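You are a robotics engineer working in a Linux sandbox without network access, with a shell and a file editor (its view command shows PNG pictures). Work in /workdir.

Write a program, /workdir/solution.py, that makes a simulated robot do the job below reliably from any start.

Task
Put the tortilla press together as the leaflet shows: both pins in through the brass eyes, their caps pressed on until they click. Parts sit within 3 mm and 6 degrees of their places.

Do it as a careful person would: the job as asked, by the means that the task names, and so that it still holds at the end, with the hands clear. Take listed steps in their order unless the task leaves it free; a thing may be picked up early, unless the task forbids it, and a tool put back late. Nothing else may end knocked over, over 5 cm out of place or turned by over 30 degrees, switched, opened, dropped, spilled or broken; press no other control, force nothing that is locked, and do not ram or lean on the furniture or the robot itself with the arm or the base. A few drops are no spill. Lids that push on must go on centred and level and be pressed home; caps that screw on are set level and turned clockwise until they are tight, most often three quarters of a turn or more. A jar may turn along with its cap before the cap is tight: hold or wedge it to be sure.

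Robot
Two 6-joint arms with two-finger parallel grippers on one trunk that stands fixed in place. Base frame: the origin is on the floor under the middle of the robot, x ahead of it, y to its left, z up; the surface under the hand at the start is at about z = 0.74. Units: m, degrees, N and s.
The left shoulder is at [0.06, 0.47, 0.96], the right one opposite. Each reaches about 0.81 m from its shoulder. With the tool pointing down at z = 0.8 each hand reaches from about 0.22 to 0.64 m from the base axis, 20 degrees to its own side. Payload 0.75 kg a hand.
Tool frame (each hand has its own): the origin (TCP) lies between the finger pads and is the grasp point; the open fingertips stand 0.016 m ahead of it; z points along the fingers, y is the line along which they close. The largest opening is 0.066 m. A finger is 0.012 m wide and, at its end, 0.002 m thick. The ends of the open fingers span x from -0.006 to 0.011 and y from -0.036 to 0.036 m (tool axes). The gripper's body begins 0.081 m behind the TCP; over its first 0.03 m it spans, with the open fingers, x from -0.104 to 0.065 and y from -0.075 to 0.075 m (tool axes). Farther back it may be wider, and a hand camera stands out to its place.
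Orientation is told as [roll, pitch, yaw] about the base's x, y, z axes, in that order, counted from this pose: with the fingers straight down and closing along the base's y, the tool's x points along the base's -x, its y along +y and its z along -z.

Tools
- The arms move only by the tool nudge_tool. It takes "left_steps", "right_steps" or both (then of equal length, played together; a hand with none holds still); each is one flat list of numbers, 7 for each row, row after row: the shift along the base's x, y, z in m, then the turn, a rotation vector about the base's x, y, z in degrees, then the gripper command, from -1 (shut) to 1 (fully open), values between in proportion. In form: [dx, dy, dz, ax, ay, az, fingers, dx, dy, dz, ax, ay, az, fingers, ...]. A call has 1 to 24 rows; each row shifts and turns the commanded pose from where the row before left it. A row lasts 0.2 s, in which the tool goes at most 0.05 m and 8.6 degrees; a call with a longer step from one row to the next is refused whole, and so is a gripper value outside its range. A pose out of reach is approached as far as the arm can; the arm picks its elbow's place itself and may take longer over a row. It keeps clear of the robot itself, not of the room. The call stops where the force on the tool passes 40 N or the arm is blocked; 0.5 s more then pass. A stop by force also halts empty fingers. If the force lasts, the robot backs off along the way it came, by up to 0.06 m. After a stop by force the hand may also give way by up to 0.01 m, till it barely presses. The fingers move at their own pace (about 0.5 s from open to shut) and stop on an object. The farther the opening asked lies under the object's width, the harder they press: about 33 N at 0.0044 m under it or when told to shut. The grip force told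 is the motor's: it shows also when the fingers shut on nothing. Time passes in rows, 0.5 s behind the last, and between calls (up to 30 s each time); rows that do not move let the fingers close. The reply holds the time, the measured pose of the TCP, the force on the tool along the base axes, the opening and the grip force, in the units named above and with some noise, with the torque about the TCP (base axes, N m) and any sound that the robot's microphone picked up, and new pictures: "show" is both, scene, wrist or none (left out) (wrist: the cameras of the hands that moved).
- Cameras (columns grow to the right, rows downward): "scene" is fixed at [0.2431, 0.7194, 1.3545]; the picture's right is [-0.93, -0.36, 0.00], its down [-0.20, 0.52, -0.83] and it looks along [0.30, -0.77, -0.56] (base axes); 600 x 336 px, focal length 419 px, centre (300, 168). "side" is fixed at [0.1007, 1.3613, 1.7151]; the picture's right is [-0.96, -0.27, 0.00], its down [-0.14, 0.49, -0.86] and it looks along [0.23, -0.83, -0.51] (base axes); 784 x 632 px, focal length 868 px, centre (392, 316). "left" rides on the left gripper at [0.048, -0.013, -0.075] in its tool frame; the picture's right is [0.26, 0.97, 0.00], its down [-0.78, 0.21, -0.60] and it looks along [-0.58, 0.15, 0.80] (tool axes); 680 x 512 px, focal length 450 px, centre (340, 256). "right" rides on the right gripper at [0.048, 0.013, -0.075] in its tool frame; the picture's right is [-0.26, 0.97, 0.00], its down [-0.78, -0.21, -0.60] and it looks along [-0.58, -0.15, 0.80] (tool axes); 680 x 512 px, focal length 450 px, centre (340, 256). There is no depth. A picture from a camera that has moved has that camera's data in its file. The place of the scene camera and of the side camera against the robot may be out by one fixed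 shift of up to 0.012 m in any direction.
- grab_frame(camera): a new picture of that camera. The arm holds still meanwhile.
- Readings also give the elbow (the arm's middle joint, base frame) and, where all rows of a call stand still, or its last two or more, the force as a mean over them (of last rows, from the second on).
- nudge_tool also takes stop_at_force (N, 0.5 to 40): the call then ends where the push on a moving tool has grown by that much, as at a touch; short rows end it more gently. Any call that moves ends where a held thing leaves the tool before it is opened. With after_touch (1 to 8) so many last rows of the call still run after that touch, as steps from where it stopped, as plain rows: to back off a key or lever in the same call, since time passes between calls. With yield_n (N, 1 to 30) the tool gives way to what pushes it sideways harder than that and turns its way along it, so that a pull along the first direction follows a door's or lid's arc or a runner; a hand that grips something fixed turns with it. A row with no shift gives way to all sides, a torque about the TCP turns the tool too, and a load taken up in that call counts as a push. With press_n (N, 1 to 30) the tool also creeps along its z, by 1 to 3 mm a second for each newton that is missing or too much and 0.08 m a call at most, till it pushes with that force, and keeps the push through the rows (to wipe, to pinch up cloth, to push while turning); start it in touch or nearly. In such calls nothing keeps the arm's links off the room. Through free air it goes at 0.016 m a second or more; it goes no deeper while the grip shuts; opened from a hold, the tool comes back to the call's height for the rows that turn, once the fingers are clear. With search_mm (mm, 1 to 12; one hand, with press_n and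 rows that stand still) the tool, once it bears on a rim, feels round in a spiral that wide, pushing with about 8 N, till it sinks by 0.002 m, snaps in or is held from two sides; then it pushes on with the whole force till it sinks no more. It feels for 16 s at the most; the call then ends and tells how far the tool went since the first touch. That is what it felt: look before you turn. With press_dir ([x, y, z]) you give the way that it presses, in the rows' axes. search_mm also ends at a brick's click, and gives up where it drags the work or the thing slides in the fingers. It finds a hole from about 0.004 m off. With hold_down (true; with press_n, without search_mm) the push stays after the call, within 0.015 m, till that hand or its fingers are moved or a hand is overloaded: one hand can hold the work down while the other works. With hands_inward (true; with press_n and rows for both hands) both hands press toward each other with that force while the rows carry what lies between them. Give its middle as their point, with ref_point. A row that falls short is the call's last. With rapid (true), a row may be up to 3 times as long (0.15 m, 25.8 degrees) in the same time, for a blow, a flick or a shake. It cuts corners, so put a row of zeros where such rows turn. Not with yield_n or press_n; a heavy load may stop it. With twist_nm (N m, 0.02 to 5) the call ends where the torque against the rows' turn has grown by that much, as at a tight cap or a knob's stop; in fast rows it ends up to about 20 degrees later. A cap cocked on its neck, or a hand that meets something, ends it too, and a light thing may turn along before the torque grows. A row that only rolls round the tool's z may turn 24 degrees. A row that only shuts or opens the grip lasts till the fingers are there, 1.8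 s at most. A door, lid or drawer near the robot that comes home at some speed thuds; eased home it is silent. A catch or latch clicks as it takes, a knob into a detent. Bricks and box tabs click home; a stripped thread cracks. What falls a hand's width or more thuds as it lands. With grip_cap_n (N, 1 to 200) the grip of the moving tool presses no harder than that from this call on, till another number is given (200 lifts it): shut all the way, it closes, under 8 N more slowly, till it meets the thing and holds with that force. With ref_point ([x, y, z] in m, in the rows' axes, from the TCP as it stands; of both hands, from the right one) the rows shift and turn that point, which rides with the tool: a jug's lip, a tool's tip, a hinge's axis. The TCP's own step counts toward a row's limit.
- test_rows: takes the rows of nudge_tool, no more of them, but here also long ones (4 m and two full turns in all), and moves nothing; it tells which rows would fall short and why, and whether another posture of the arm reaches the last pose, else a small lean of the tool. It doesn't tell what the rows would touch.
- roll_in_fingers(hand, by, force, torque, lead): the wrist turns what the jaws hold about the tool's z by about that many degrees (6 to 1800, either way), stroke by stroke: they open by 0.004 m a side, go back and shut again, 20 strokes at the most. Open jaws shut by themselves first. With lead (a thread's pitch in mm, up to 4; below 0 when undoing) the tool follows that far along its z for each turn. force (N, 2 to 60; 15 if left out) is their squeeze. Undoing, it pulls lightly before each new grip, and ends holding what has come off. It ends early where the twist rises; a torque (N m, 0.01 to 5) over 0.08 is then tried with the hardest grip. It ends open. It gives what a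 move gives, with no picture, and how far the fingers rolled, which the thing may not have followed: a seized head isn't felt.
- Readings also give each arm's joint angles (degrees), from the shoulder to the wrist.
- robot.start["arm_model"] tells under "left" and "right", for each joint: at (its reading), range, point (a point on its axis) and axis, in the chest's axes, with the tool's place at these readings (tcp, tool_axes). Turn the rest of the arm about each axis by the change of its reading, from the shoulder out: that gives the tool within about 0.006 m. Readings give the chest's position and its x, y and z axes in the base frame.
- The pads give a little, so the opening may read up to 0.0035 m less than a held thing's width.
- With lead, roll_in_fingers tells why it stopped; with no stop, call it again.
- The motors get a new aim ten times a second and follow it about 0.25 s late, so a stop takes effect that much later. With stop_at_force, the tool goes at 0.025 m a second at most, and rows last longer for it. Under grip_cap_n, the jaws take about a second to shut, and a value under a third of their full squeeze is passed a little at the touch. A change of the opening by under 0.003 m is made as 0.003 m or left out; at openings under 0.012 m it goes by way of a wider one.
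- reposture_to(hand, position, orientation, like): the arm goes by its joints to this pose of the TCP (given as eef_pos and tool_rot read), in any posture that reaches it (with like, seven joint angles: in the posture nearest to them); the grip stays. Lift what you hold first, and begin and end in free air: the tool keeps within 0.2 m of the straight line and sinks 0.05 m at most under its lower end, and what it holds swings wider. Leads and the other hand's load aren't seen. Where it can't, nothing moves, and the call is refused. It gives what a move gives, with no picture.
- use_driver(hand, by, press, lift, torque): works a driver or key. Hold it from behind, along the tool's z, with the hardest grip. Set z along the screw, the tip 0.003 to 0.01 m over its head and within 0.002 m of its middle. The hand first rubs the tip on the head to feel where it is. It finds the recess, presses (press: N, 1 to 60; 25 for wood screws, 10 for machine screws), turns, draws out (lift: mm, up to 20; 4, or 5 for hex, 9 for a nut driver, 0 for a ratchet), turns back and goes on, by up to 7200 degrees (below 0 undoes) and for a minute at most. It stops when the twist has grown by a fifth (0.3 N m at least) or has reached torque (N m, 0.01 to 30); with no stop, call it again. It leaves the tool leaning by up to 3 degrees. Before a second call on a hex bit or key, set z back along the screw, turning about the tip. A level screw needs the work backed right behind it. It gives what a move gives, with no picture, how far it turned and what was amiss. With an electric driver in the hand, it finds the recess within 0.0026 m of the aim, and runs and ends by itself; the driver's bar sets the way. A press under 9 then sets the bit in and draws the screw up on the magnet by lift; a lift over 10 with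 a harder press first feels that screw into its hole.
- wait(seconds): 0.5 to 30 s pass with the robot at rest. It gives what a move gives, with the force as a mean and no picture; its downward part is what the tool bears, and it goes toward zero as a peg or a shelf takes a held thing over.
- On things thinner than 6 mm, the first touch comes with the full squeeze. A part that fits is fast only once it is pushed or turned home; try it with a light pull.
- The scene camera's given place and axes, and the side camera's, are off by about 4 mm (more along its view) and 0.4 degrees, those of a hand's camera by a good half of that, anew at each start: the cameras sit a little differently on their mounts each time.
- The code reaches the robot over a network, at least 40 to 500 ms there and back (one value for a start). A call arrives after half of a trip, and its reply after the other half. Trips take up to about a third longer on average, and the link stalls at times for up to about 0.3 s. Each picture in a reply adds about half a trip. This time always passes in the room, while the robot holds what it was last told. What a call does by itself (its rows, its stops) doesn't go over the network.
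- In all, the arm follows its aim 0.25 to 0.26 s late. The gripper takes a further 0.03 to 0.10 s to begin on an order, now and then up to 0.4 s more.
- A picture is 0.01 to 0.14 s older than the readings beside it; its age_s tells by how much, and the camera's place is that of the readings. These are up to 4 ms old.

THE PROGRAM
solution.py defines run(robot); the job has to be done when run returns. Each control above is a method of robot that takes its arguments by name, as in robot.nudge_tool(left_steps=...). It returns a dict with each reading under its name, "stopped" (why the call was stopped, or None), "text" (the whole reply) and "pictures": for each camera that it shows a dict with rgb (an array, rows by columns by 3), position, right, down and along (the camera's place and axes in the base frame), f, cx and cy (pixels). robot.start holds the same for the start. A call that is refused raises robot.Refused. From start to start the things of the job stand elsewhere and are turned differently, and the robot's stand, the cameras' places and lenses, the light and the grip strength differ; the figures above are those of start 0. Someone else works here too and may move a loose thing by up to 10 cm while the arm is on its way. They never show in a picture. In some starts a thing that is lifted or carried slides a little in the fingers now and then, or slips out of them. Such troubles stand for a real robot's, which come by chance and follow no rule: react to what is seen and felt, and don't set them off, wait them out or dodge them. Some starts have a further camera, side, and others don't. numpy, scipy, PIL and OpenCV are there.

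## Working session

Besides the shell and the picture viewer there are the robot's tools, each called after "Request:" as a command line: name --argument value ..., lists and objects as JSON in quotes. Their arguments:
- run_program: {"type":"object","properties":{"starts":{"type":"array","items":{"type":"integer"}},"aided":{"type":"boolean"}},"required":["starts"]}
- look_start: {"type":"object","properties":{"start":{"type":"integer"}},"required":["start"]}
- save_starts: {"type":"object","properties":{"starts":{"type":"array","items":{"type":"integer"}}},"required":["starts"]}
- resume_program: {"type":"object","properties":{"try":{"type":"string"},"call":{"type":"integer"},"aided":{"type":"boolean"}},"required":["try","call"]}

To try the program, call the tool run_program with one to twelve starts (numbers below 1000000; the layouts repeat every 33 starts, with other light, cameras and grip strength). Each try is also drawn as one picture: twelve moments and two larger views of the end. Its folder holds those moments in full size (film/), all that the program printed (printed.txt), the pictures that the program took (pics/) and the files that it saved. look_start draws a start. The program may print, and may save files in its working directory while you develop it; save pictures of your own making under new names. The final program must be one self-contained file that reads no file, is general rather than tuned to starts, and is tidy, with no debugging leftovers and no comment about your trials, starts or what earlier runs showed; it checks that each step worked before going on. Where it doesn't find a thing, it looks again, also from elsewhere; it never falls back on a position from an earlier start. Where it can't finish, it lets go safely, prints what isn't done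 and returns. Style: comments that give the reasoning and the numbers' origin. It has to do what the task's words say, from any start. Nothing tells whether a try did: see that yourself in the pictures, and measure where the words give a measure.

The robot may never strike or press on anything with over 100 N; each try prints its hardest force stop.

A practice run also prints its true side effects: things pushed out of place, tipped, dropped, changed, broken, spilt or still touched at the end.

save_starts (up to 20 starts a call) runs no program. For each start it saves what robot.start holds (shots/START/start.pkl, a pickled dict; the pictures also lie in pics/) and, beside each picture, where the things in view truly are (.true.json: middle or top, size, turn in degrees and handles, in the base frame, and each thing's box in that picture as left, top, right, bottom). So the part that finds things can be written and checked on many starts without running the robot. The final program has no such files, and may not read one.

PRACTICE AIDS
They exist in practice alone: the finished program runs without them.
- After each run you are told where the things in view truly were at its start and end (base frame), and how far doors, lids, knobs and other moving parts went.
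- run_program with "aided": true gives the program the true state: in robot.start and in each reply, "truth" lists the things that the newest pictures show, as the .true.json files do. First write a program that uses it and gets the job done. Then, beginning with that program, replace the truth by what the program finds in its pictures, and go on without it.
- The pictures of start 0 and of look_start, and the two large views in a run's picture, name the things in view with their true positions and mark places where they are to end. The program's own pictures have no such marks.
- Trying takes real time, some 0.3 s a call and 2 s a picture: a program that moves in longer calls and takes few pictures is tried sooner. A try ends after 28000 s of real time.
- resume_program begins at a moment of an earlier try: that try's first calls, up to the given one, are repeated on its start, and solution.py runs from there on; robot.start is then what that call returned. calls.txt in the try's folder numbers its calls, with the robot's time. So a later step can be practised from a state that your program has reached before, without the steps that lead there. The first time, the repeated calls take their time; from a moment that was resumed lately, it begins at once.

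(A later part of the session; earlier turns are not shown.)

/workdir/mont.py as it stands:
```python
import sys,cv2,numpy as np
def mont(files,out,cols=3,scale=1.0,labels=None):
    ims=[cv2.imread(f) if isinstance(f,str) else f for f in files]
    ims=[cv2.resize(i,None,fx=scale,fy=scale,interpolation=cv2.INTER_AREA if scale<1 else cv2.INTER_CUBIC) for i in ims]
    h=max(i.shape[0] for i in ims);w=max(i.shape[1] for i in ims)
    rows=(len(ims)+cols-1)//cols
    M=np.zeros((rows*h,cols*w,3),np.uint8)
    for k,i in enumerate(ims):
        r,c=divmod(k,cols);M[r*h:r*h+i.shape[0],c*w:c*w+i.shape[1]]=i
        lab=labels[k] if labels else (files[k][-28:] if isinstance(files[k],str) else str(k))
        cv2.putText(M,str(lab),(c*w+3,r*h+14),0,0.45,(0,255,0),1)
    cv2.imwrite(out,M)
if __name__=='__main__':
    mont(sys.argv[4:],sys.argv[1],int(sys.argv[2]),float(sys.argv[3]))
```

Request:
run_program --starts '[198,199,200,201,202,203,204,205,206,207,208,209]'

```text
start 198: the program ran to its end; ended at 969 s after 455 calls; force stops 0; side effects: none; picture: runs/025_start198/film.png
truly, at the start (base frame, m): press base middle [0.437, -0.046, 0.805], turned -107.0 degrees; top plate middle [0.548, 0.234, 0.772], turned 179.0 degrees; brass wear block middle [0.597, -0.262, 0.766], turned -54.0 degrees; walnut lever middle [0.467, -0.208, 0.765], turned -88.0 degrees; red-headed pivot pin middle [0.492, -0.32, 0.762], turned 174.0 degrees; red-headed pivot pin middle [0.417, -0.322, 0.762], turned 174.0 degrees; red pin cap middle [0.331, 0.208, 0.762], turned 176.0 degrees; red pin cap middle [0.333, 0.118, 0.762], turned 176.0 degrees; grey prep board middle [0.459, -0.058, 0.752], turned -88.0 degrees
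truly, at the end (base frame, m): press base middle [0.42, -0.021, 0.805], turned -92.0 degrees; top plate middle [0.435, -0.02, 0.797], turned -92.0 degrees; brass wear block middle [0.47, -0.021, 0.819], turned -91.0 degrees; walnut lever middle [0.438, -0.022, 0.846], turned -92.0 degrees; red-headed pivot pin middle [0.523, -0.027, 0.804], turned 179.0 degrees; red-headed pivot pin middle [0.32, -0.021, 0.845], turned -179.0 degrees; red pin cap middle [0.321, 0.024, 0.846], turned -27.0 degrees; red pin cap middle [0.524, 0.018, 0.804], turned 178.0 degrees; red tape gun middle [0.524, 0.469, 0.769], turned 10.0 degrees; brown carton back wall middle [0.45, 0.675, 0.751], turned to 178.0 degrees (shut 90.0, open 0.0)
truly, parts that move: brown carton back wall turns from 90 (shut) to 0 (open) degrees: 178 at the start, 178 to 178 on the way, 178 at the end; brown carton right wall turns from 90 (shut) to 0 (open) degrees: 2 at the start, 2 to 2 on the way, 2 at the end; brown carton back top flap turns from 90 (shut) to 0 (open) degrees: 0 at the start, 0 to 0 on the way, 0 at the end; brown carton back bottom flap turns from 90 (shut) to 0 (open) degrees: 0 at the start, 0 to 0 on the way, 0 at the end; brown carton right bottom flap turns from 90 (shut) to 0 (open) degrees: -0 at the start, -0 to -0 on the way, -0 at the end
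The press is assembled.

start 199: the program ran to its end; ended at 1277 s after 663 calls; force stops 0; side effects: none; picture: runs/025_start199/film.png
truly, at the start (base frame, m): press base middle [0.523, 0.011, 0.805], turned -91.0 degrees; top plate middle [0.55, 0.272, 0.772], turned 91.0 degrees; brass wear block middle [0.614, -0.314, 0.766], turned 175.0 degrees; walnut lever middle [0.441, -0.119, 0.765], turned -97.0 degrees; red-headed pivot pin middle [0.518, -0.251, 0.762], turned 171.0 degrees; red-headed pivot pin middle [0.443, -0.25, 0.762], turned 171.0 degrees; red pin cap middle [0.384, 0.284, 0.762], turned 173.0 degrees; red pin cap middle [0.382, 0.194, 0.762], turned 173.0 degrees; grey prep board middle [0.498, 0.012, 0.752], turned -91.0 degrees
truly, at the end (base frame, m): press base middle [0.406, 0.005, 0.804], turned -90.0 degrees; top plate middle [0.421, 0.005, 0.796], turned -90.0 degrees; brass wear block middle [0.455, 0.005, 0.818], turned 90.0 degrees; walnut lever middle [0.423, 0.005, 0.844], turned -90.0 degrees; red-headed pivot pin middle [0.509, 0.001, 0.805], turned 0.0 degrees; red-headed pivot pin middle [0.305, 0.001, 0.842], turned 180.0 degrees; red pin cap middle [0.305, 0.046, 0.842], turned 1.0 degrees; red pin cap middle [0.508, 0.046, 0.805], turned -180.0 degrees; brown carton right bottom flap middle [0.415, 0.69, 0.744], turned to -0.0 degrees (shut 90.0, open 0.0); red tape gun middle [0.574, 0.519, 0.769], turned 10.0 degrees
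truly, parts that move: brown carton right bottom flap turns from 90 (shut) to 0 (open) degrees: -0 at the start, -0 to -0 on the way, -0 at the end; brown carton right wall turns from 90 (shut) to 0 (open) degrees: 2 at the start, 2 to 2 on the way, 2 at the end; brown carton back bottom flap turns from 90 (shut) to 0 (open) degrees: 0 at the start, 0 to 0 on the way, 0 at the end; brown carton back wall turns from 90 (shut) to 0 (open) degrees: 178 at the start, 178 to 178 on the way, 178 at the end; brown carton back top flap turns from 90 (shut) to 0 (open) degrees: 0 at the start, 0 to 0 on the way, 0 at the end
Trouble: the lever has slipped in the fingers.
Trouble: the lever lies badly in the fingers.
Trouble: the lever lies badly in the fingers.
The press is assembled.

start 200: the program ran to its end; ended at 957 s after 520 calls; force stops 0; side effects: none; picture: runs/025_start200/film.png
truly, at the start (base frame, m): press base middle [0.495, -0.09, 0.805], turned 15.0 degrees; top plate middle [0.49, 0.192, 0.772], turned -89.0 degrees; brass wear block middle [0.598, -0.269, 0.766], turned 47.0 degrees; walnut lever middle [0.315, -0.309, 0.765], turned -175.0 degrees; red-headed pivot pin middle [0.476, -0.296, 0.762], turned 173.0 degrees; red-headed pivot pin middle [0.401, -0.297, 0.762], turned 173.0 degrees; red pin cap middle [0.325, 0.235, 0.762], turned 175.0 degrees; red pin cap middle [0.326, 0.145, 0.762], turned 175.0 degrees; grey prep board middle [0.448, -0.033, 0.752], turned -89.0 degrees
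truly, at the end (base frame, m): press base middle [0.429, 0.002, 0.805], turned -88.0 degrees; top plate middle [0.444, 0.001, 0.797], turned -87.0 degrees; brass wear block middle [0.479, 0.004, 0.819], turned 93.0 degrees; walnut lever middle [0.447, 0.002, 0.846], turned -88.0 degrees; red-headed pivot pin middle [0.532, 0.002, 0.804], turned -177.0 degrees; red-headed pivot pin middle [0.329, -0.006, 0.845], turned -176.0 degrees; red pin cap middle [0.327, 0.039, 0.846], turned 1.0 degrees; red pin cap middle [0.53, 0.047, 0.804], turned -177.0 degrees; red tape gun middle [0.524, 0.519, 0.769], turned 10.0 degrees; brown carton right bottom flap middle [0.365, 0.69, 0.744], turned to -0.0 degrees (shut 90.0, open 0.0); brown carton back bottom flap middle [0.361, 0.725, 0.751], turned to 0.0 degrees (shut 90.0, open 0.0); brown carton right wall middle [0.45, 0.69, 0.744], turned to 2.0 degrees (shut 90.0, open 0.0)
truly, parts that move: brown carton right bottom flap turns from 90 (shut) to 0 (open) degrees: -0 at the start, -0 to -0 on the way, -0 at the end; brown carton back bottom flap turns from 90 (shut) to 0 (open) degrees: 0 at the start, 0 to 0 on the way, 0 at the end; brown carton right wall turns from 90 (shut) to 0 (open) degrees: 2 at the start, 2 to 2 on the way, 2 at the end
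Trouble: the plate has moved.
The press is assembled.

start 201: the program ran to its end; ended at 989 s after 523 calls; force stops 0; side effects: none; picture: runs/025_start201/film.png
truly, at the start (base frame, m): press base middle [0.498, -0.014, 0.805], turned 29.0 degrees; top plate middle [0.521, 0.238, 0.772], turned -91.0 degrees; brass wear block middle [0.542, -0.213, 0.766], turned -123.0 degrees; walnut lever middle [0.326, -0.232, 0.765], turned 179.0 degrees; red-headed pivot pin middle [0.492, -0.249, 0.762], turned 171.0 degrees; red-headed pivot pin middle [0.417, -0.248, 0.762], turned 171.0 degrees; red pin cap middle [0.357, 0.286, 0.762], turned 174.0 degrees; red pin cap middle [0.355, 0.196, 0.762], turned 174.0 degrees; grey prep board middle [0.472, 0.014, 0.752], turned -91.0 degrees
truly, at the end (base frame, m): press base middle [0.421, -0.014, 0.805], turned -90.0 degrees; top plate middle [0.436, -0.013, 0.797], turned -90.0 degrees; brass wear block middle [0.471, -0.013, 0.819], turned -90.0 degrees; walnut lever middle [0.44, -0.014, 0.846], turned -90.0 degrees; red-headed pivot pin middle [0.524, -0.018, 0.804], turned -179.0 degrees; red-headed pivot pin middle [0.321, -0.018, 0.845], turned -4.0 degrees; red pin cap middle [0.321, 0.027, 0.845], turned -179.0 degrees; red pin cap middle [0.524, 0.027, 0.804], turned -180.0 degrees; red tape gun middle [0.524, 0.519, 0.769], turned 10.0 degrees; brown carton right bottom flap middle [0.365, 0.69, 0.744], turned to -0.0 degrees (shut 90.0, open 0.0); brown carton back bottom flap middle [0.361, 0.725, 0.751], turned to 0.0 degrees (shut 90.0, open 0.0); brown carton right wall middle [0.45, 0.69, 0.744], turned to 2.0 degrees (shut 90.0, open 0.0)
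truly, parts that move: brown carton right bottom flap turns from 90 (shut) to 0 (open) degrees: -0 at the start, -0 to -0 on the way, -0 at the end; brown carton back bottom flap turns from 90 (shut) to 0 (open) degrees: 0 at the start, 0 to 0 on the way, 0 at the end; brown carton right wall turns from 90 (shut) to 0 (open) degrees: 2 at the start, 2 to 2 on the way, 2 at the end; brown carton back wall turns from 90 (shut) to 0 (open) degrees: 178 at the start, 178 to 178 on the way, 178 at the end; brown carton back top flap turns from 90 (shut) to 0 (open) degrees: 0 at the start, 0 to 0 on the way, 0 at the end
The press is assembled.

start 202: the program ran to its end; ended at 1252 s after 570 calls; force stops 0; side effects: none; picture: runs/025_start202/film.png
truly, at the start (base frame, m): press base middle [0.508, -0.022, 0.805], turned -1.0 degrees; top plate middle [0.49, 0.273, 0.772], turned -89.0 degrees; brass wear block middle [0.57, -0.274, 0.766], turned -103.0 degrees; walnut lever middle [0.292, -0.137, 0.765], turned -180.0 degrees; red-headed pivot pin middle [0.478, -0.215, 0.762], turned 173.0 degrees; red-headed pivot pin middle [0.403, -0.217, 0.762], turned 173.0 degrees; red pin cap middle [0.324, 0.315, 0.762], turned 176.0 degrees; red pin cap middle [0.325, 0.225, 0.762], turned 176.0 degrees; grey prep board middle [0.449, 0.047, 0.752], turned -89.0 degrees; press leaflet middle [0.788, 0.074, 0.873], turned -96.0 degrees
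truly, at the end (base frame, m): press base middle [0.444, 0.008, 0.805], turned -89.0 degrees; top plate middle [0.459, 0.007, 0.797], turned -89.0 degrees; brass wear block middle [0.494, 0.007, 0.819], turned -89.0 degrees; walnut lever middle [0.463, 0.008, 0.846], turned -90.0 degrees; red-headed pivot pin middle [0.547, 0.005, 0.804], turned -179.0 degrees; red-headed pivot pin middle [0.344, 0.003, 0.845], turned -178.0 degrees; red pin cap middle [0.343, 0.048, 0.846], turned -1.0 degrees; red pin cap middle [0.546, 0.051, 0.804], turned -179.0 degrees; red tape gun middle [0.524, 0.569, 0.769], turned 10.0 degrees
truly, parts that move: brown carton right bottom flap turns from 90 (shut) to 0 (open) degrees: -0 at the start, -0 to -0 on the way, -0 at the end; brown carton back bottom flap turns from 90 (shut) to 0 (open) degrees: 0 at the start, 0 to 0 on the way, 0 at the end; brown carton back wall turns from 90 (shut) to 0 (open) degrees: 178 at the start, 178 to 178 on the way, 178 at the end
Trouble: stopped in row 8 (right hand): the held thing left the tool; the commanded pose is now the measured one.
The press is assembled.

start 203: the program ran to its end; ended at 966 s after 490 calls; force stops 0; side effects: none; picture: runs/025_start203/film.png
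truly, at the start (base frame, m): press base middle [0.48, 0.115, 0.805], turned -90.0 degrees; top plate middle [0.469, 0.396, 0.772], turned -176.0 degrees; brass wear block middle [0.619, -0.177, 0.766], turned -50.0 degrees; walnut lever middle [0.419, -0.049, 0.765], turned -80.0 degrees; red-headed pivot pin middle [0.48, -0.148, 0.762], turned 172.0 degrees; red-headed pivot pin middle [0.405, -0.148, 0.762], turned 172.0 degrees; red pin cap middle [0.335, 0.385, 0.762], turned 175.0 degrees; red pin cap middle [0.335, 0.295, 0.762], turned 175.0 degrees; grey prep board middle [0.455, 0.115, 0.752], turned -90.0 degrees
truly, at the end (base frame, m): press base middle [0.423, 0.034, 0.805], turned -88.0 degrees; top plate middle [0.438, 0.034, 0.797], turned -88.0 degrees; brass wear block middle [0.473, 0.035, 0.819], turned -87.0 degrees; walnut lever middle [0.442, 0.034, 0.846], turned -89.0 degrees; red-headed pivot pin middle [0.526, 0.033, 0.804], turned -178.0 degrees; red-headed pivot pin middle [0.323, 0.027, 0.845], turned -175.0 degrees; red pin cap middle [0.322, 0.072, 0.845], turned -3.0 degrees; red pin cap middle [0.525, 0.079, 0.804], turned -178.0 degrees; red tape gun middle [0.524, 0.619, 0.769], turned 10.0 degrees
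truly, parts that move: brown carton right wall turns from 90 (shut) to 0 (open) degrees: 2 at the start, 2 to 2 on the way, 2 at the end; brown carton back wall turns from 90 (shut) to 0 (open) degrees: 178 at the start, 178 to 178 on the way, 178 at the end; brown carton back top flap turns from 90 (shut) to 0 (open) degrees: 0 at the start, 0 to 0 on the way, 0 at the end; brown carton back bottom flap turns from 90 (shut) to 0 (open) degrees: 0 at the start, 0 to 0 on the way, 0 at the end; brown carton right bottom flap turns from 90 (shut) to 0 (open) degrees: -0 at the start, -0 to -0 on the way, -0 at the end
The press is assembled.

start 204: the program ran to its end; ended at 1239 s after 670 calls; force stops 0; side effects: none; picture: runs/025_start204/film.png
truly, at the start (base frame, m): press base middle [0.439, 0.05, 0.805], turned 90.0 degrees; top plate middle [0.49, 0.29, 0.772], turned -89.0 degrees; brass wear block middle [0.536, -0.124, 0.764], turned 122.0 degrees; walnut lever middle [0.458, -0.086, 0.765], turned -89.0 degrees; red-headed pivot pin middle [0.482, -0.198, 0.762], turned 173.0 degrees; red-headed pivot pin middle [0.407, -0.2, 0.762], turned 173.0 degrees; red pin cap middle [0.323, 0.331, 0.762], turned 176.0 degrees; red pin cap middle [0.326, 0.241, 0.762], turned 176.0 degrees; grey prep board middle [0.45, 0.064, 0.752], turned -89.0 degrees; press leaflet middle [0.786, 0.057, 0.873], turned -95.0 degrees
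truly, at the end (base frame, m): press base middle [0.425, 0.022, 0.805], turned 91.0 degrees; top plate middle [0.411, 0.023, 0.797], turned 91.0 degrees; brass wear block middle [0.376, 0.023, 0.819], turned 92.0 degrees; walnut lever middle [0.407, 0.025, 0.846], turned 90.0 degrees; red-headed pivot pin middle [0.525, 0.028, 0.845], turned 180.0 degrees; red-headed pivot pin middle [0.322, 0.024, 0.804], turned -180.0 degrees; red pin cap middle [0.526, -0.017, 0.846], turned -180.0 degrees; red pin cap middle [0.323, -0.021, 0.804], turned 1.0 degrees; red tape gun middle [0.524, 0.569, 0.769], turned 10.0 degrees
truly, parts that move: brown carton back bottom flap turns from 90 (shut) to 0 (open) degrees: 0 at the start, 0 to 0 on the way, 0 at the end; brown carton back wall turns from 90 (shut) to 0 (open) degrees: 178 at the start, 178 to 178 on the way, 178 at the end; brown carton right bottom flap turns from 90 (shut) to 0 (open) degrees: -0 at the start, -0 to -0 on the way, -0 at the end
The press is assembled.

start 205: the program ran to its end; ended at 832 s after 469 calls; force stops 0; side effects: none; picture: runs/025_start205/film.png
truly, at the start (base frame, m): press base middle [0.443, 0.063, 0.805], turned -91.0 degrees; top plate middle [0.448, 0.344, 0.772], turned 72.0 degrees; brass wear block middle [0.529, -0.241, 0.766], turned 104.0 degrees; walnut lever middle [0.304, -0.247, 0.765], turned 9.0 degrees; red-headed pivot pin middle [0.44, -0.2, 0.762], turned 171.0 degrees; red-headed pivot pin middle [0.365, -0.199, 0.762], turned 171.0 degrees; red pin cap middle [0.301, 0.335, 0.762], turned 174.0 degrees; red pin cap middle [0.3, 0.245, 0.762], turned 174.0 degrees; grey prep board middle [0.418, 0.063, 0.752], turned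 -91.0 degrees
truly, at the end (base frame, m): press base middle [0.431, 0.017, 0.805], turned -84.0 degrees; top plate middle [0.446, 0.017, 0.797], turned -84.0 degrees; brass wear block middle [0.481, 0.021, 0.819], turned 96.0 degrees; walnut lever middle [0.45, 0.018, 0.846], turned -85.0 degrees; red-headed pivot pin middle [0.534, 0.023, 0.804], turned -174.0 degrees; red-headed pivot pin middle [0.332, 0.003, 0.845], turned -173.0 degrees; red pin cap middle [0.328, 0.049, 0.846], turned 5.0 degrees; red pin cap middle [0.529, 0.069, 0.805], turned -173.0 degrees; red tape gun middle [0.474, 0.569, 0.769], turned 10.0 degrees
truly, parts that move: brown carton right top flap turns from 90 (shut) to 0 (open) degrees: -0 at the start, -0 to -0 on the way, -0 at the end; brown carton right wall turns from 90 (shut) to 0 (open) degrees: 2 at the start, 2 to 2 on the way, 2 at the end; brown carton right bottom flap turns from 90 (shut) to 0 (open) degrees: -0 at the start, -0 to -0 on the way, -0 at the end; brown carton back top flap turns from 90 (shut) to 0 (open) degrees: 0 at the start, 0 to 0 on the way, 0 at the end; brown carton back wall turns from 90 (shut) to 0 (open) degrees: 178 at the start, 178 to 178 on the way, 178 at the end; brown carton back bottom flap turns from 90 (shut) to 0 (open) degrees: 0 at the start, 0 to 0 on the way, 0 at the end
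The press is assembled.

start 206: the program ran to its end; ended at 1017 s after 492 calls; force stops 0; side effects: none; picture: runs/025_start206/film.png
truly, at the start (base frame, m): press base middle [0.477, 0.036, 0.805], turned -87.0 degrees; top plate middle [0.547, 0.236, 0.772], turned 93.0 degrees; brass wear block middle [0.684, -0.271, 0.754], turned 35.0 degrees; walnut lever middle [0.508, -0.133, 0.765], turned -90.0 degrees; red-headed pivot pin middle [0.529, -0.246, 0.762], turned 172.0 degrees; red-headed pivot pin middle [0.454, -0.246, 0.762], turned 172.0 degrees; red pin cap middle [0.383, 0.286, 0.762], turned 175.0 degrees; red pin cap middle [0.383, 0.196, 0.762], turned 175.0 degrees; grey prep board middle [0.504, 0.017, 0.752], turned -90.0 degrees
truly, at the end (base frame, m): press base middle [0.421, 0.003, 0.804], turned -90.0 degrees; top plate middle [0.435, 0.003, 0.796], turned -90.0 degrees; brass wear block middle [0.47, 0.003, 0.818], turned 89.0 degrees; walnut lever middle [0.439, 0.003, 0.844], turned -90.0 degrees; red-headed pivot pin middle [0.523, -0.002, 0.804], turned -180.0 degrees; red-headed pivot pin middle [0.32, 0.0, 0.842], turned -4.0 degrees; red pin cap middle [0.32, 0.045, 0.842], turned -170.0 degrees; red pin cap middle [0.524, 0.043, 0.805], turned 180.0 degrees; brown carton right bottom flap middle [0.415, 0.69, 0.744], turned to -0.0 degrees (shut 90.0, open 0.0); red tape gun middle [0.574, 0.519, 0.769], turned 10.0 degrees
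truly, parts that move: brown carton right bottom flap turns from 90 (shut) to 0 (open) degrees: -0 at the start, -0 to -0 on the way, -0 at the end; brown carton right wall turns from 90 (shut) to 0 (open) degrees: 2 at the start, 2 to 2 on the way, 2 at the end; brown carton back bottom flap turns from 90 (shut) to 0 (open) degrees: 0 at the start, 0 to 0 on the way, 0 at the end; brown carton right top flap turns from 90 (shut) to 0 (open) degrees: -0 at the start, -0 to -0 on the way, -0 at the end; brown carton back wall turns from 90 (shut) to 0 (open) degrees: 178 at the start, 178 to 178 on the way, 178 at the end
The press is assembled.

start 207: the program ran to its end; ended at 874 s after 414 calls; force stops 0; side effects: none; picture: runs/025_start207/film.png
truly, at the start (base frame, m): press base middle [0.575, 0.036, 0.805], turned -74.0 degrees; top plate middle [0.595, 0.307, 0.772], turned 4.0 degrees; brass wear block middle [0.629, -0.279, 0.766], turned -164.0 degrees; walnut lever middle [0.397, 0.01, 0.765], turned -177.0 degrees; red-headed pivot pin middle [0.58, -0.248, 0.762], turned 172.0 degrees; red-headed pivot pin middle [0.505, -0.248, 0.762], turned 172.0 degrees; red pin cap middle [0.435, 0.285, 0.762], turned 175.0 degrees; red pin cap middle [0.435, 0.195, 0.762], turned 175.0 degrees; grey prep board middle [0.555, 0.015, 0.752], turned -90.0 degrees
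truly, at the end (base frame, m): press base middle [0.459, 0.006, 0.804], turned -89.0 degrees; top plate middle [0.474, 0.007, 0.796], turned -89.0 degrees; brass wear block middle [0.509, 0.007, 0.818], turned -89.0 degrees; walnut lever middle [0.395, 0.005, 0.858], turned -89.0 degrees; red-headed pivot pin middle [0.562, 0.005, 0.805], turned -179.0 degrees; red-headed pivot pin middle [0.505, -0.247, 0.762], turned 172.0 degrees; red pin cap middle [0.435, 0.285, 0.762], turned 175.0 degrees; red pin cap middle [0.561, 0.05, 0.804], turned -179.0 degrees
truly, parts that move: brown carton right bottom flap turns from 90 (shut) to 0 (open) degrees: -0 at the start, -0 to -0 on the way, -0 at the end; brown carton right wall turns from 90 (shut) to 0 (open) degrees: 2 at the start, 2 to 2 on the way, 2 at the end; brown carton back wall turns from 90 (shut) to 0 (open) degrees: 178 at the start, 178 to 178 on the way, 178 at the end; brown carton back top flap turns from 90 (shut) to 0 (open) degrees: 0 at the start, 0 to 0 on the way, 0 at the end; brown carton back bottom flap turns from 90 (shut) to 0 (open) degrees: 0 at the start, 0 to 0 on the way, 0 at the end
Trouble: stopped in row 12 (right hand): the held thing left the tool; the commanded pose is now the measured one.
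Trouble: the right arm cannot go straight on.
Trouble: there is no room for the lever.
Trouble: there is no room for the lever.
Trouble: there is no room for the lever.
Trouble: there is no room for the lever.
Trouble: there is no room for the lever.
Trouble: there is no room for the lever.
Could not clear the hands: there is no room for the lever.
Not done: lever, lever pin, lever cap.

start 208: the program ran to its end; ended at 973 s after 544 calls; force stops 0; side effects: none; picture: runs/025_start208/film.png
truly, at the start (base frame, m): press base middle [0.48, -0.085, 0.805], turned -90.0 degrees; top plate middle [0.523, 0.148, 0.772], turned -108.0 degrees; brass wear block middle [0.582, -0.418, 0.766], turned 31.0 degrees; walnut lever middle [0.4, -0.253, 0.765], turned -82.0 degrees; red-headed pivot pin middle [0.48, -0.348, 0.762], turned 172.0 degrees; red-headed pivot pin middle [0.405, -0.348, 0.762], turned 172.0 degrees; red pin cap middle [0.335, 0.185, 0.762], turned 175.0 degrees; red pin cap middle [0.335, 0.095, 0.762], turned 175.0 degrees; grey prep board middle [0.455, -0.085, 0.752], turned -90.0 degrees
truly, at the end (base frame, m): press base middle [0.431, -0.003, 0.805], turned -92.0 degrees; top plate middle [0.446, -0.005, 0.797], turned -91.0 degrees; brass wear block middle [0.481, -0.005, 0.819], turned 88.0 degrees; walnut lever middle [0.449, -0.005, 0.846], turned -93.0 degrees; red-headed pivot pin middle [0.534, -0.01, 0.804], turned 178.0 degrees; red-headed pivot pin middle [0.331, -0.004, 0.845], turned -180.0 degrees; red pin cap middle [0.332, 0.041, 0.845], turned 179.0 degrees; red pin cap middle [0.535, 0.035, 0.804], turned 178.0 degrees; brown carton right bottom flap middle [0.365, 0.59, 0.744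], turned to -0.0 degrees (shut 90.0, open 0.0); brown carton back bottom flap middle [0.361, 0.625, 0.751], turned to 0.0 degrees (shut 90.0, open 0.0); brown carton right wall middle [0.45, 0.59, 0.744], turned to 2.0 degrees (shut 90.0, open 0.0); red tape gun middle [0.524, 0.419, 0.769], turned 10.0 degrees; brown carton back wall middle [0.45, 0.625, 0.751], turned to 178.0 degrees (shut 90.0, open 0.0); brown carton right top flap middle [0.535, 0.59, 0.744], turned to -0.0 degrees (shut 90.0, open 0.0)
truly, parts that move: brown carton right bottom flap turns from 90 (shut) to 0 (open) degrees: -0 at the start, -0 to -0 on the way, -0 at the end; brown carton back bottom flap turns from 90 (shut) to 0 (open) degrees: 0 at the start, 0 to 0 on the way, 0 at the end; brown carton right wall turns from 90 (shut) to 0 (open) degrees: 2 at the start, 2 to 2 on the way, 2 at the end; brown carton back wall turns from 90 (shut) to 0 (open) degrees: 178 at the start, 178 to 178 on the way, 178 at the end; brown carton right top flap turns from 90 (shut) to 0 (open) degrees: -0 at the start, -0 to -0 on the way, -0 at the end; brown carton back top flap turns from 90 (shut) to 0 (open) degrees: 0 at the start, 0 to 0 on the way, 0 at the end
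Trouble: the block has slipped in the fingers.
The press is assembled.

start 209: the program ran to its end; ended at 1356 s after 653 calls; force stops 0; side effects: none; picture: runs/025_start209/film.png
truly, at the start (base frame, m): press base middle [0.556, -0.14, 0.805], turned 93.0 degrees; top plate middle [0.594, 0.132, 0.772], turned -17.0 degrees; brass wear block middle [0.621, -0.346, 0.766], turned 45.0 degrees; walnut lever middle [0.555, -0.271, 0.765], turned -92.0 degrees; red-headed pivot pin middle [0.572, -0.384, 0.762], turned 170.0 degrees; red-headed pivot pin middle [0.497, -0.381, 0.762], turned 170.0 degrees; red pin cap middle [0.448, 0.154, 0.762], turned 172.0 degrees; red pin cap middle [0.444, 0.064, 0.762], turned 172.0 degrees; grey prep board middle [0.557, -0.121, 0.752], turned -92.0 degrees
truly, at the end (base frame, m): press base middle [0.466, -0.017, 0.804], turned 90.0 degrees; top plate middle [0.451, -0.017, 0.795], turned 90.0 degrees; brass wear block middle [0.416, -0.017, 0.816], turned 90.0 degrees; walnut lever middle [0.447, -0.018, 0.844], turned 90.0 degrees; red-headed pivot pin middle [0.566, -0.013, 0.846], turned 180.0 degrees; red-headed pivot pin middle [0.363, -0.013, 0.801], turned 1.0 degrees; red pin cap middle [0.363, -0.059, 0.801], turned 1.0 degrees; red pin cap middle [0.566, -0.058, 0.846], turned 179.0 degrees
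truly, parts that move: brown carton right bottom flap turns from 90 (shut) to 0 (open) degrees: -0 at the start, -0 to -0 on the way, -0 at the end; brown carton back bottom flap turns from 90 (shut) to 0 (open) degrees: 0 at the start, 0 to 0 on the way, 0 at the end; brown carton right wall turns from 90 (shut) to 0 (open) degrees: 2 at the start, 2 to 2 on the way, 2 at the end
The press is assembled.
```

View /workdir/runs/025_start207/film.png

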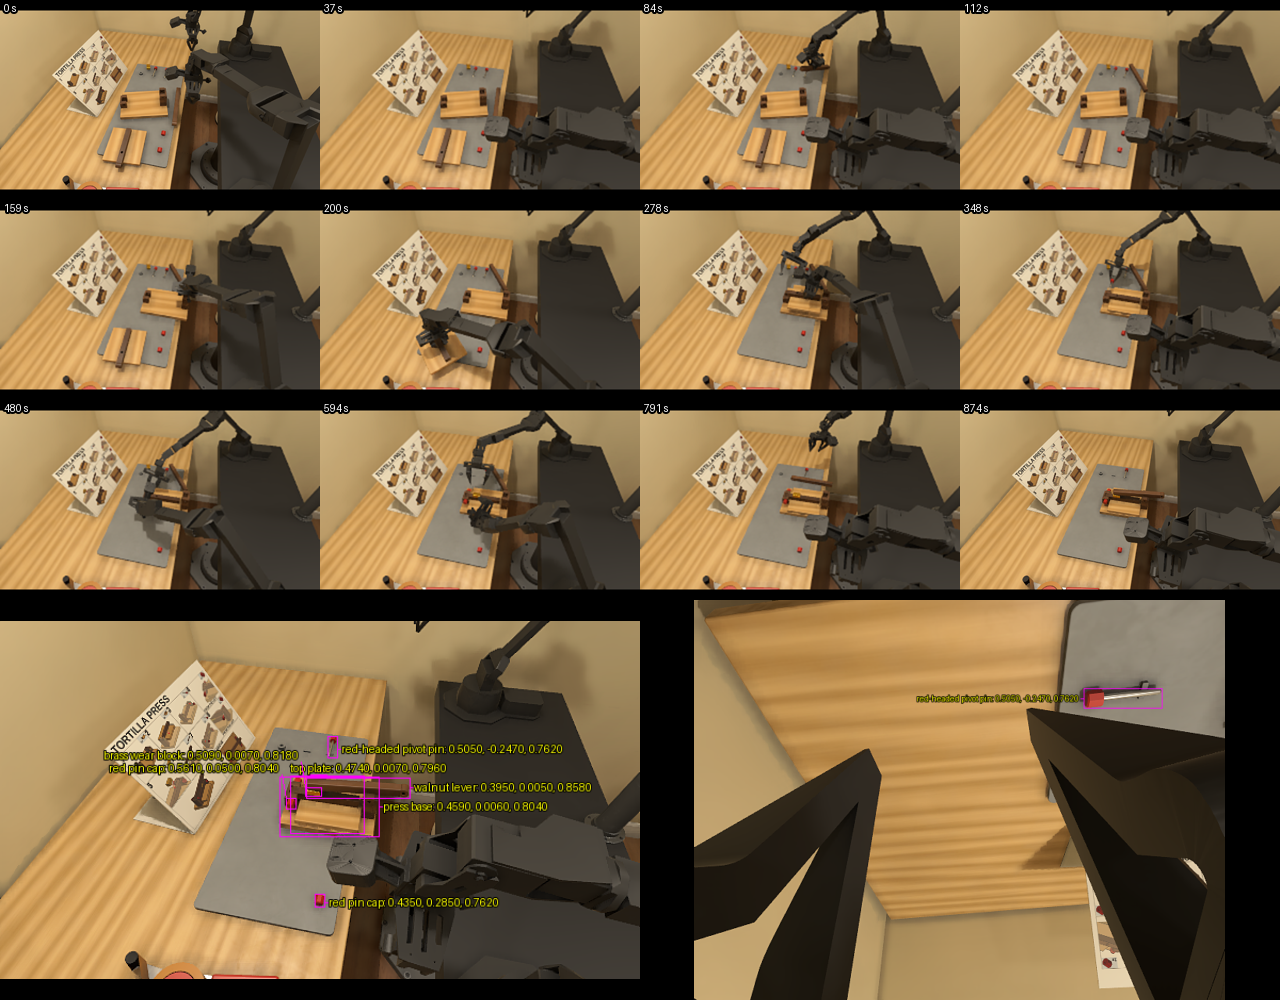

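```bash
cd /workdir && cp -r src tmp/src_025 && sed -n 104,331p src/65_grasp.py
```

```text
def resting_places(world, thing, rests):
    """Poses in which a thing could be set down: on the board, or on the top plate if it is small."""
    # On the board a thing may overhang, so long as its middle stays well inside the edge.
    surfaces = [(world.board, shift(z=12), (308, 132), 22)]
    if thing.small and world.plate.parent is world.base:
        surfaces += [(world.plate, shift(x, -103, 16), (12, 60), 12) for x in (-50, 50)]
    places = []
    for (under, surface, half, step), rest in itertools.product(surfaces, rests):
        x, y, yaw = grid(*(range(-h, h + 1, step) for h in half), range(0, 360, 30)).T
        T = under.pose @ surface @ shift(x, y) @ turn("z", yaw) @ shift(*-apply(rest, thing.middle)[:2]) @ rest
        others = world.bodies([thing, world.board, under]) + [(under.solids[1:], under.pose)] + world.reserved
        T = T[gap(apply(T, [thing.middle]), others) > 20]
        if thing.kind == "pin":
            ends = apply(shift(z=-14) @ T, [[0, 0, 0], [TIP, 0, 0]])
            T = T[(gap(ends[:, :, None], [under.body]) < -2).all(1)]
        for stride in (15, 2):
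            T = T[gap(apply(T, thing.skin[::stride]), others, 14) > 13]
        places.append(T)
    return np.concatenate(places)


def exposure(world, thing, places):
    """What speaks against these resting places: near the board's edge a thing might come to fall off the table."""
    outermost = (abs(apply(inverse(world.board.pose) @ places, thing.skin[::5])[..., :2]) - (340, 165)).max((1, 2))
    return np.maximum(outermost + 40, 0) / 80


def backed_off(tool, distance):
    """The pose from which the hand comes at a grasp: along its fingers, and a little from above."""
    return pose(tool[..., :3, :3], tool[..., :3, 3] + distance * unit(0.35 * Z - tool[..., :3, 2]))


def opening_for(arm, tool, width, bodies):
    """The widest of a few openings with which the hand can come to a grasp and leave it, or None."""
    q = arm.joints_for(np.array([backed_off(tool, d) for d in (0, 12, 30, 60)]))
    openings = width + 24, width + 15, width + 8
    return next((w for w in openings if clearance(arm, q, bodies, w, False, 4).min() > 0.3), None)


def easiest(arm, tools, widths, costs, bodies):
    """Of these grasps in the room, the number and the cost of the easiest that the hand has room for."""
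    costs = costs + strain(arm.joints_for(tools), 2) + strain(arm.joints_for(backed_off(tools, 60)), 2)
    for i in np.argsort(costs)[:min(150, np.isfinite(costs).sum())]:
        if opening_for(arm, tools[i], widths[i], bodies):
            return i, costs[i]
    return None, np.inf


def spare_place(arm):
    """Where the arm can most easily set down what it holds."""
    thing = arm.held
    places = resting_places(arm.world, thing, RESTS[thing.kind][:3])
    tools = places @ inverse(thing.local)
    costs = travel(arm.joints, arm.joints_for(tools)) / 500 + 4 * tools[:, 2, 1] ** 2
    costs += exposure(arm.world, thing, places)
    best, _ = easiest(arm, tools, np.full(len(tools), round(arm.width)), costs, obstacles(arm, other_arm=False))
    if best is None:
        raise Trouble(f"there is no room for the {thing.kind}")
    return places[best]


class Transfer:
    """The first move of the easiest way to bring a thing to its seat, by way of up to two resting places.

    Gives the arm, the grasp, the width held and either the resting `place` or, if the thing can go
    straight to its seat, None there. What lies too far off or too near something else is approached
    with a `skew`, and is tipped square by the fingers as they shut. With a `base_pose`, the thing is
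    only put out of the way of the base, which is going to be slid there.
    """

    LEANS = np.array([0, -12, 12, -24, 24])
    SKEWS = shift(*PINCH) @ shift(z=-20 * abs(np.sin(LEANS * RAD))) @ turn("x", LEANS) @ shift(*-PINCH)

    def __init__(self, world, thing, seat, base_pose=None):
        self.thing, self.arms = thing, world.arms
        arms, self.later = world.arms, base_pose is not None
        self.tools, self.widths, fitting = grasps(thing.kind)
        host = seat.host.pose
        self.coming = []
        if self.later:
            host = base_pose if seat.host is world.base else base_pose @ PLATE_SEAT
            self.coming = [(world.base.solids, base_pose), (world.plate.solids, base_pose @ PLATE_SEAT)]
        self.waiting = host[:3, :3] @ seat.waiting
        rests = [RESTS[thing.kind][i] for i in {"pin": [1], "block": [1, 2], "lever": [0, 1]}.get(thing.kind, [0])]
        self.poses = [np.array([thing.pose] * len(self.SKEWS)), host @ seat.poses, resting_places(world, thing, rests)]
        self.tables = [np.hstack([self.costs(arm, poses, stage) for arm in arms])
                       for stage, poses in enumerate(self.poses)]
        self.tables[0] += abs(self.LEANS[:, None]) / 4
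        self.tables[1] += np.tile(fitting, len(arms))
        self.tables[2] += exposure(world, thing, self.poses[2])[:, None] / 2
        # Testing for room is slow, so only the best way's steps are tested, until one way passes.
        has_room = functools.lru_cache(maxsize=None)(self.has_room)
        for _ in range(400):
            steps = self.best_way()
            blocked = next((step for step in steps if not has_room(*step)), None)
            if blocked is None:
                break
            self.tables[blocked[0]][blocked[1:]] = np.inf
        if blocked or not steps:
            raise Trouble(f"no hand can bring the {thing.kind} to its place")
        hand, grasp = divmod(steps[0][2], len(self.tools))
        self.arm, self.grasp, self.width = arms[hand], self.tools[grasp], self.widths[grasp]
        self.place = self.poses[2][steps[2][1]] if len(steps) > 2 else None
        self.skew = self.SKEWS[steps[0][1]]

    def costs(self, arm, poses, stage):
        """The strain of each grasp at each pose; stage 0 is where the thing lies, 1 its seat, 2 a resting place."""
        up = poses[:, 2, :3]
        # What lies loose is taken with the fingers closing level, or they would roll it over.
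        slant = abs(up @ self.tools[:, :3, 1].T)
        usable = (up @ self.tools[:, :3, 2].T < -0.45) & (slant < (0.85 if stage == 1 else slant.min(initial=1) + 0.25))
        if stage == 1 and self.thing.kind == "lever":
            usable |= slant > 0.85              # one that lay on its side goes in with the hand level
        tools = poses[np.nonzero(usable)[0]] @ self.tools[np.nonzero(usable)[1]]
        if stage == 0:
            tools = tools @ self.SKEWS[np.nonzero(usable)[0]]
        before = shift(*self.waiting) @ tools if stage == 1 else backed_off(tools, 60)
        table = np.full(usable.shape, np.inf, np.float32)
        q = arm.joints_for(np.array([tools, before]))
        table[usable] = strain(q, 5 if stage else 1).sum(0) + tools[:, 2, 1] ** 2
        return table

    def best_way(self):
        """The cheapest way's steps as (stage, pose, hand and grasp): the two ends, then the resting places."""
        starts, seats, rests = self.tables
        start, end = starts.min(0), seats.min(0)

        def way(cost, first, last, *stops):
            ends = [(0, starts[:, first].argmin(), first), (1, seats[:, last].argmin(), last)]
            return cost, ends + [(2, *stop) for stop in stops]

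        def cheapest(extra):
            columns = np.r_[np.nonzero(np.isfinite(extra))[0], 0]
            sums = rests[:, columns] + extra[columns]
            return sums.min(1) + 2, columns[sums.argmin(1)]        # setting a thing down counts as 2

        ways = [way(np.inf if self.later else (start + end).min(), *[(start + end).argmin()] * 2)]
        if ways[0][0] > 2 and len(rests):
            (there, first), (onward, last) = cheapest(start), cheapest(end)
            a = (there + onward).argmin()
            ways.append(way(there[a] + onward[a] - 2, first[a], last[a], (a, first[a]), (a, last[a])))
            if min(ways[0][0], ways[1][0]) > 6:
                into, out_of = rests + there[:, None], rests + onward[:, None]
                middle = (into.min(0) + out_of.min(0)).argmin()
                a, b = into[:, middle].argmin(), out_of[:, middle].argmin()
                ways.append(way(into[a, middle] + out_of[b, middle], first[a], last[b],
                                (a, first[a]), (a, middle), (b, middle), (b, last[b])))
        cost, steps = min(ways, key=lambda found: found[0])
        return steps if np.isfinite(cost) else []

    def has_room(self, stage, row, column):
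        hand, grasp = divmod(column, len(self.tools))
        arm, T, width = self.arms[hand], self.poses[stage][row], self.widths[grasp]
        bodies = obstacles(arm, [self.thing], other_arm=False) + [(self.thing.solids, T)]
        tool = T @ self.tools[grasp] @ self.SKEWS[0 if stage else row]
        if stage == 2 and clearance(arm, arm.joints_for(tool), self.coming, width + 15, False) < 6:
            return False
        if stage == 1 and self.later:
            return True
        if stage == 1:
            q = arm.joints_for(shift(*np.outer(self.waiting, np.linspace(0, 1, 4))) @ tool)
            if clearance(arm, q, bodies[:-1], width, False, 4).min() < 0.3:
                return False
        return opening_for(arm, tool, width, bodies) is not None


def slid(start, goal, shares, early=0.0):
    """Poses of the base on its way over the board; with `early` above 0 it turns before it shifts."""
    shares = np.asarray(shares, float)
    bow = early * shares * (1 - shares)
    x, y = (start[:2, 3] + np.multiply.outer(shares - bow, goal[:2, 3] - start[:2, 3])).T
    angles = (shares + bow) * wrap(yaw_of(goal) - yaw_of(start))
    return shift(x, y, start[2, 3]) @ turn("z", angles) @ pose(start[:3, :3])


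def awkwardness(T):
    """What speaks against working on the base at this pose.

    The shoulders are 940 mm apart, so both hands get at the farther fork with ease only if it is
    about midway between them and at most 520 mm ahead, with its bore running across.
    """
    x, y, _ = max((T @ HINGE)[:3, 3], (T @ FULCRUM)[:3, 3], key=lambda point: point[0])
    return (max(x - 520, 0) / 35) ** 2 + (y / 35) ** 2 + ((abs(yaw_of(T)) - 90) / 12) ** 2


def working_place(world):
    """Where to slide the base: the pose, how early to turn it, and the loose things that are in the way."""
    start, options = world.base.pose, []
    loose = [thing for thing in world.things if thing.known and thing.loose and thing is not world.base]
    # The base's middle stays 65 mm inside the board's edge, so that it cannot tip.
    nearest = world.board.pose[0, 3] - 100
    for x, y, yaw, early in itertools.product((420, 440, 460), (-40, -20, 0, 20, 40), (-90, 90), (0, -1, 1)):
        goal = shift(max(x, nearest), y, start[2, 3]) @ turn("z", yaw)
        swept = inverse(slid(start, goal, np.linspace(0.1, 1, 10), early))

        def room(thing, frames):
            return (abs(apply(frames @ thing.pose, thing.skin)[..., :2]) - (90, 125)).max(-1).min()

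        # Beside the finished press, a finger needs 17 mm to get down to what lies there.
        in_way = [thing for thing in loose
                  if room(thing, swept) < min(14, room(thing, inverse(start)) - 1) or room(thing, swept[-1]) < 23]
        cost = awkwardness(goal) + 0.6 * len(in_way) + (wrap(yaw - yaw_of(start)) / 75) ** 2 + 0.1 * abs(early)
        cost += 3 * (yaw > 0)               # with the eyes to the left, both pins and both caps have to change hands
        options.append((cost, goal, early, in_way))
    return min(options, key=lambda option: option[0])[1:]


def drag_grip(world, goal, early):
    """The arm, grasp and width by which to slide the base, and its poses as far as that arm can take it."""
    way = slid(world.base.pose, goal, np.linspace(0, 1, 13), early)
    tools, widths, _ = grasps("base")
    options = []
    for arm, (G, width) in itertools.product(world.arms, zip(tools, widths)):
        if G[2, 2] < -0.6:
            strains = np.maximum.accumulate(strain(arm.joints_for(way @ G), 4))
            for last in (4, 8, 12):
                # The base follows the fork that has farther to go more willingly.
                moved = length((way[last] @ G - way[0] @ G)[:3, 3])
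                options.append((strains[last] - last / 6 - moved / 40, arm, G, width, way[:last + 1]))
    for cost, arm, G, width, poses in sorted(options, key=lambda option: option[0]):
        bodies = obstacles(arm, [world.base], other_arm=False)
        if np.isfinite(cost + strain(arm.joints_for(backed_off(poses[[0, -1]] @ G, 60))).sum()) \
                and all(opening_for(arm, T @ G, width, bodies + [(world.base.solids, T)]) for T in poses[::4]):
            return arm, G, width, poses
    raise Trouble("no hand can get at the base")
```

```bash
cd /workdir && ls runs/025_start207 runs/025_start207/film; ls runs/025_start207/pics | grep png | tail -40 | tr '\n' ' '; tail -60 runs/025_start207/calls.txt | cut -c1-170; cat dev/mo
```

```text
runs/025_start207:
calls.txt
film
film.png
pics
printed.txt
solution.py

runs/025_start207/film:
00_0s.png
01_37s.png
02_84s.png
03_112s.png
04_159s.png
05_200s.png
06_278s.png
07_348s.png
08_480s.png
09_594s.png
10_791s.png
11_874s.png
279_right.png 283_right.png 289_left.png 297_left.png 299_left.png 312_left.png 326_right.png 328_right.png 331_right.png 334_right.png 338_right.png 342_right.png 343_left.png 352_right.png 353_left.png 356_right.png 357_left.png 364_right.png 365_left.png 376_right.png 377_left.png 379_right.png 384_right.png 388_right.png 395_right.png 402_scene.png 403_side.png 407_right.png 409_right.png 414_left.png 416_left.png 418_right.png 420_left.png 424_right.png 428_right.png 435_right.png 439_right.png 440_left.png 442_right.png 443_left.png 355 642.8 s nudge_tool
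356 645.4 s nudge_tool
357 648.7 s nudge_tool
358 648.8 s grab_frame
359 648.9 s grab_frame
360 684.3 s nudge_tool
361 686.0 s nudge_tool
362 686.0 s grab_frame
363 706.1 s nudge_tool
364 706.1 s grab_frame
365 730.1 s nudge_tool
366 731.3 s nudge_tool
367 734.6 s nudge_tool
368 734.7 s grab_frame
369 741.8 s nudge_tool
370 741.9 s grab_frame
371 752.6 s nudge_tool
372 752.7 s grab_frame
373 756.3 s nudge_tool
374 756.4 s grab_frame
375 790.8 s nudge_tool
376 796.3 s nudge_tool
377 796.4 s grab_frame
378 799.2 s nudge_tool
379 800.6 s nudge_tool
380 802.0 s nudge_tool
381 802.1 s grab_frame
382 804.5 s nudge_tool
383 805.9 s nudge_tool
384 807.2 s nudge_tool
385 808.6 s nudge_tool
386 810.4 s nudge_tool
387 812.9 s nudge_tool
388 813.0 s grab_frame
389 819.0 s nudge_tool
390 822.0 s nudge_tool
391 826.4 s nudge_tool
392 826.4 s grab_frame
393 826.6 s grab_frame
394 828.7 s nudge_tool
395 828.8 s grab_frame
396 829.0 s grab_frame
397 839.5 s nudge_tool
398 841.4 s nudge_tool
399 843.1 s nudge_tool
400 844.9 s nudge_tool
401 846.7 s nudge_tool
402 848.5 s nudge_tool
403 850.3 s nudge_tool
404 852.1 s nudge_tool
405 853.9 s nudge_tool
406 855.7 s nudge_tool
407 857.5 s nudge_tool
408 859.3 s nudge_tool
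409 861.3 s nudge_tool
410 863.1 s nudge_tool
411 864.9 s nudge_tool
412 867.4 s nudge_tool
413 872.9 s nudge_tool
414 874.3 s nudge_tool
#!/usr/bin/env python3
# mo run cols scale n n n   -> tmp/m1.png (overlay pictures)
import sys,cv2;sys.path.insert(0,'/workdir')
from mont import mont
run=sys.argv[1].replace('_start','_').replace('_','_start');ns=sys.argv[4:]
mont([cv2.imread(f'/workdir/runs/{run}/o{int(n):03d}.jpg') for n in ns],'/workdir/tmp/m1.png',int(sys.argv[2]),float(sys.argv[3]),ns)
```

```bash
cd /workdir && python3 - <<'E'
import cv2
from mont import mont
ns='395_right 403_side 418_right 420_left 424_right 428_right 435_right 439_right 440_left 442_right 443_left'.split()
mont([cv2.resize(cv2.imread(f'runs/025_start207/pics/{n}.png'),(680,512)) for n in ns],'tmp/m1.png',4,0.6,ns)
E
```

```text
(no output)
```

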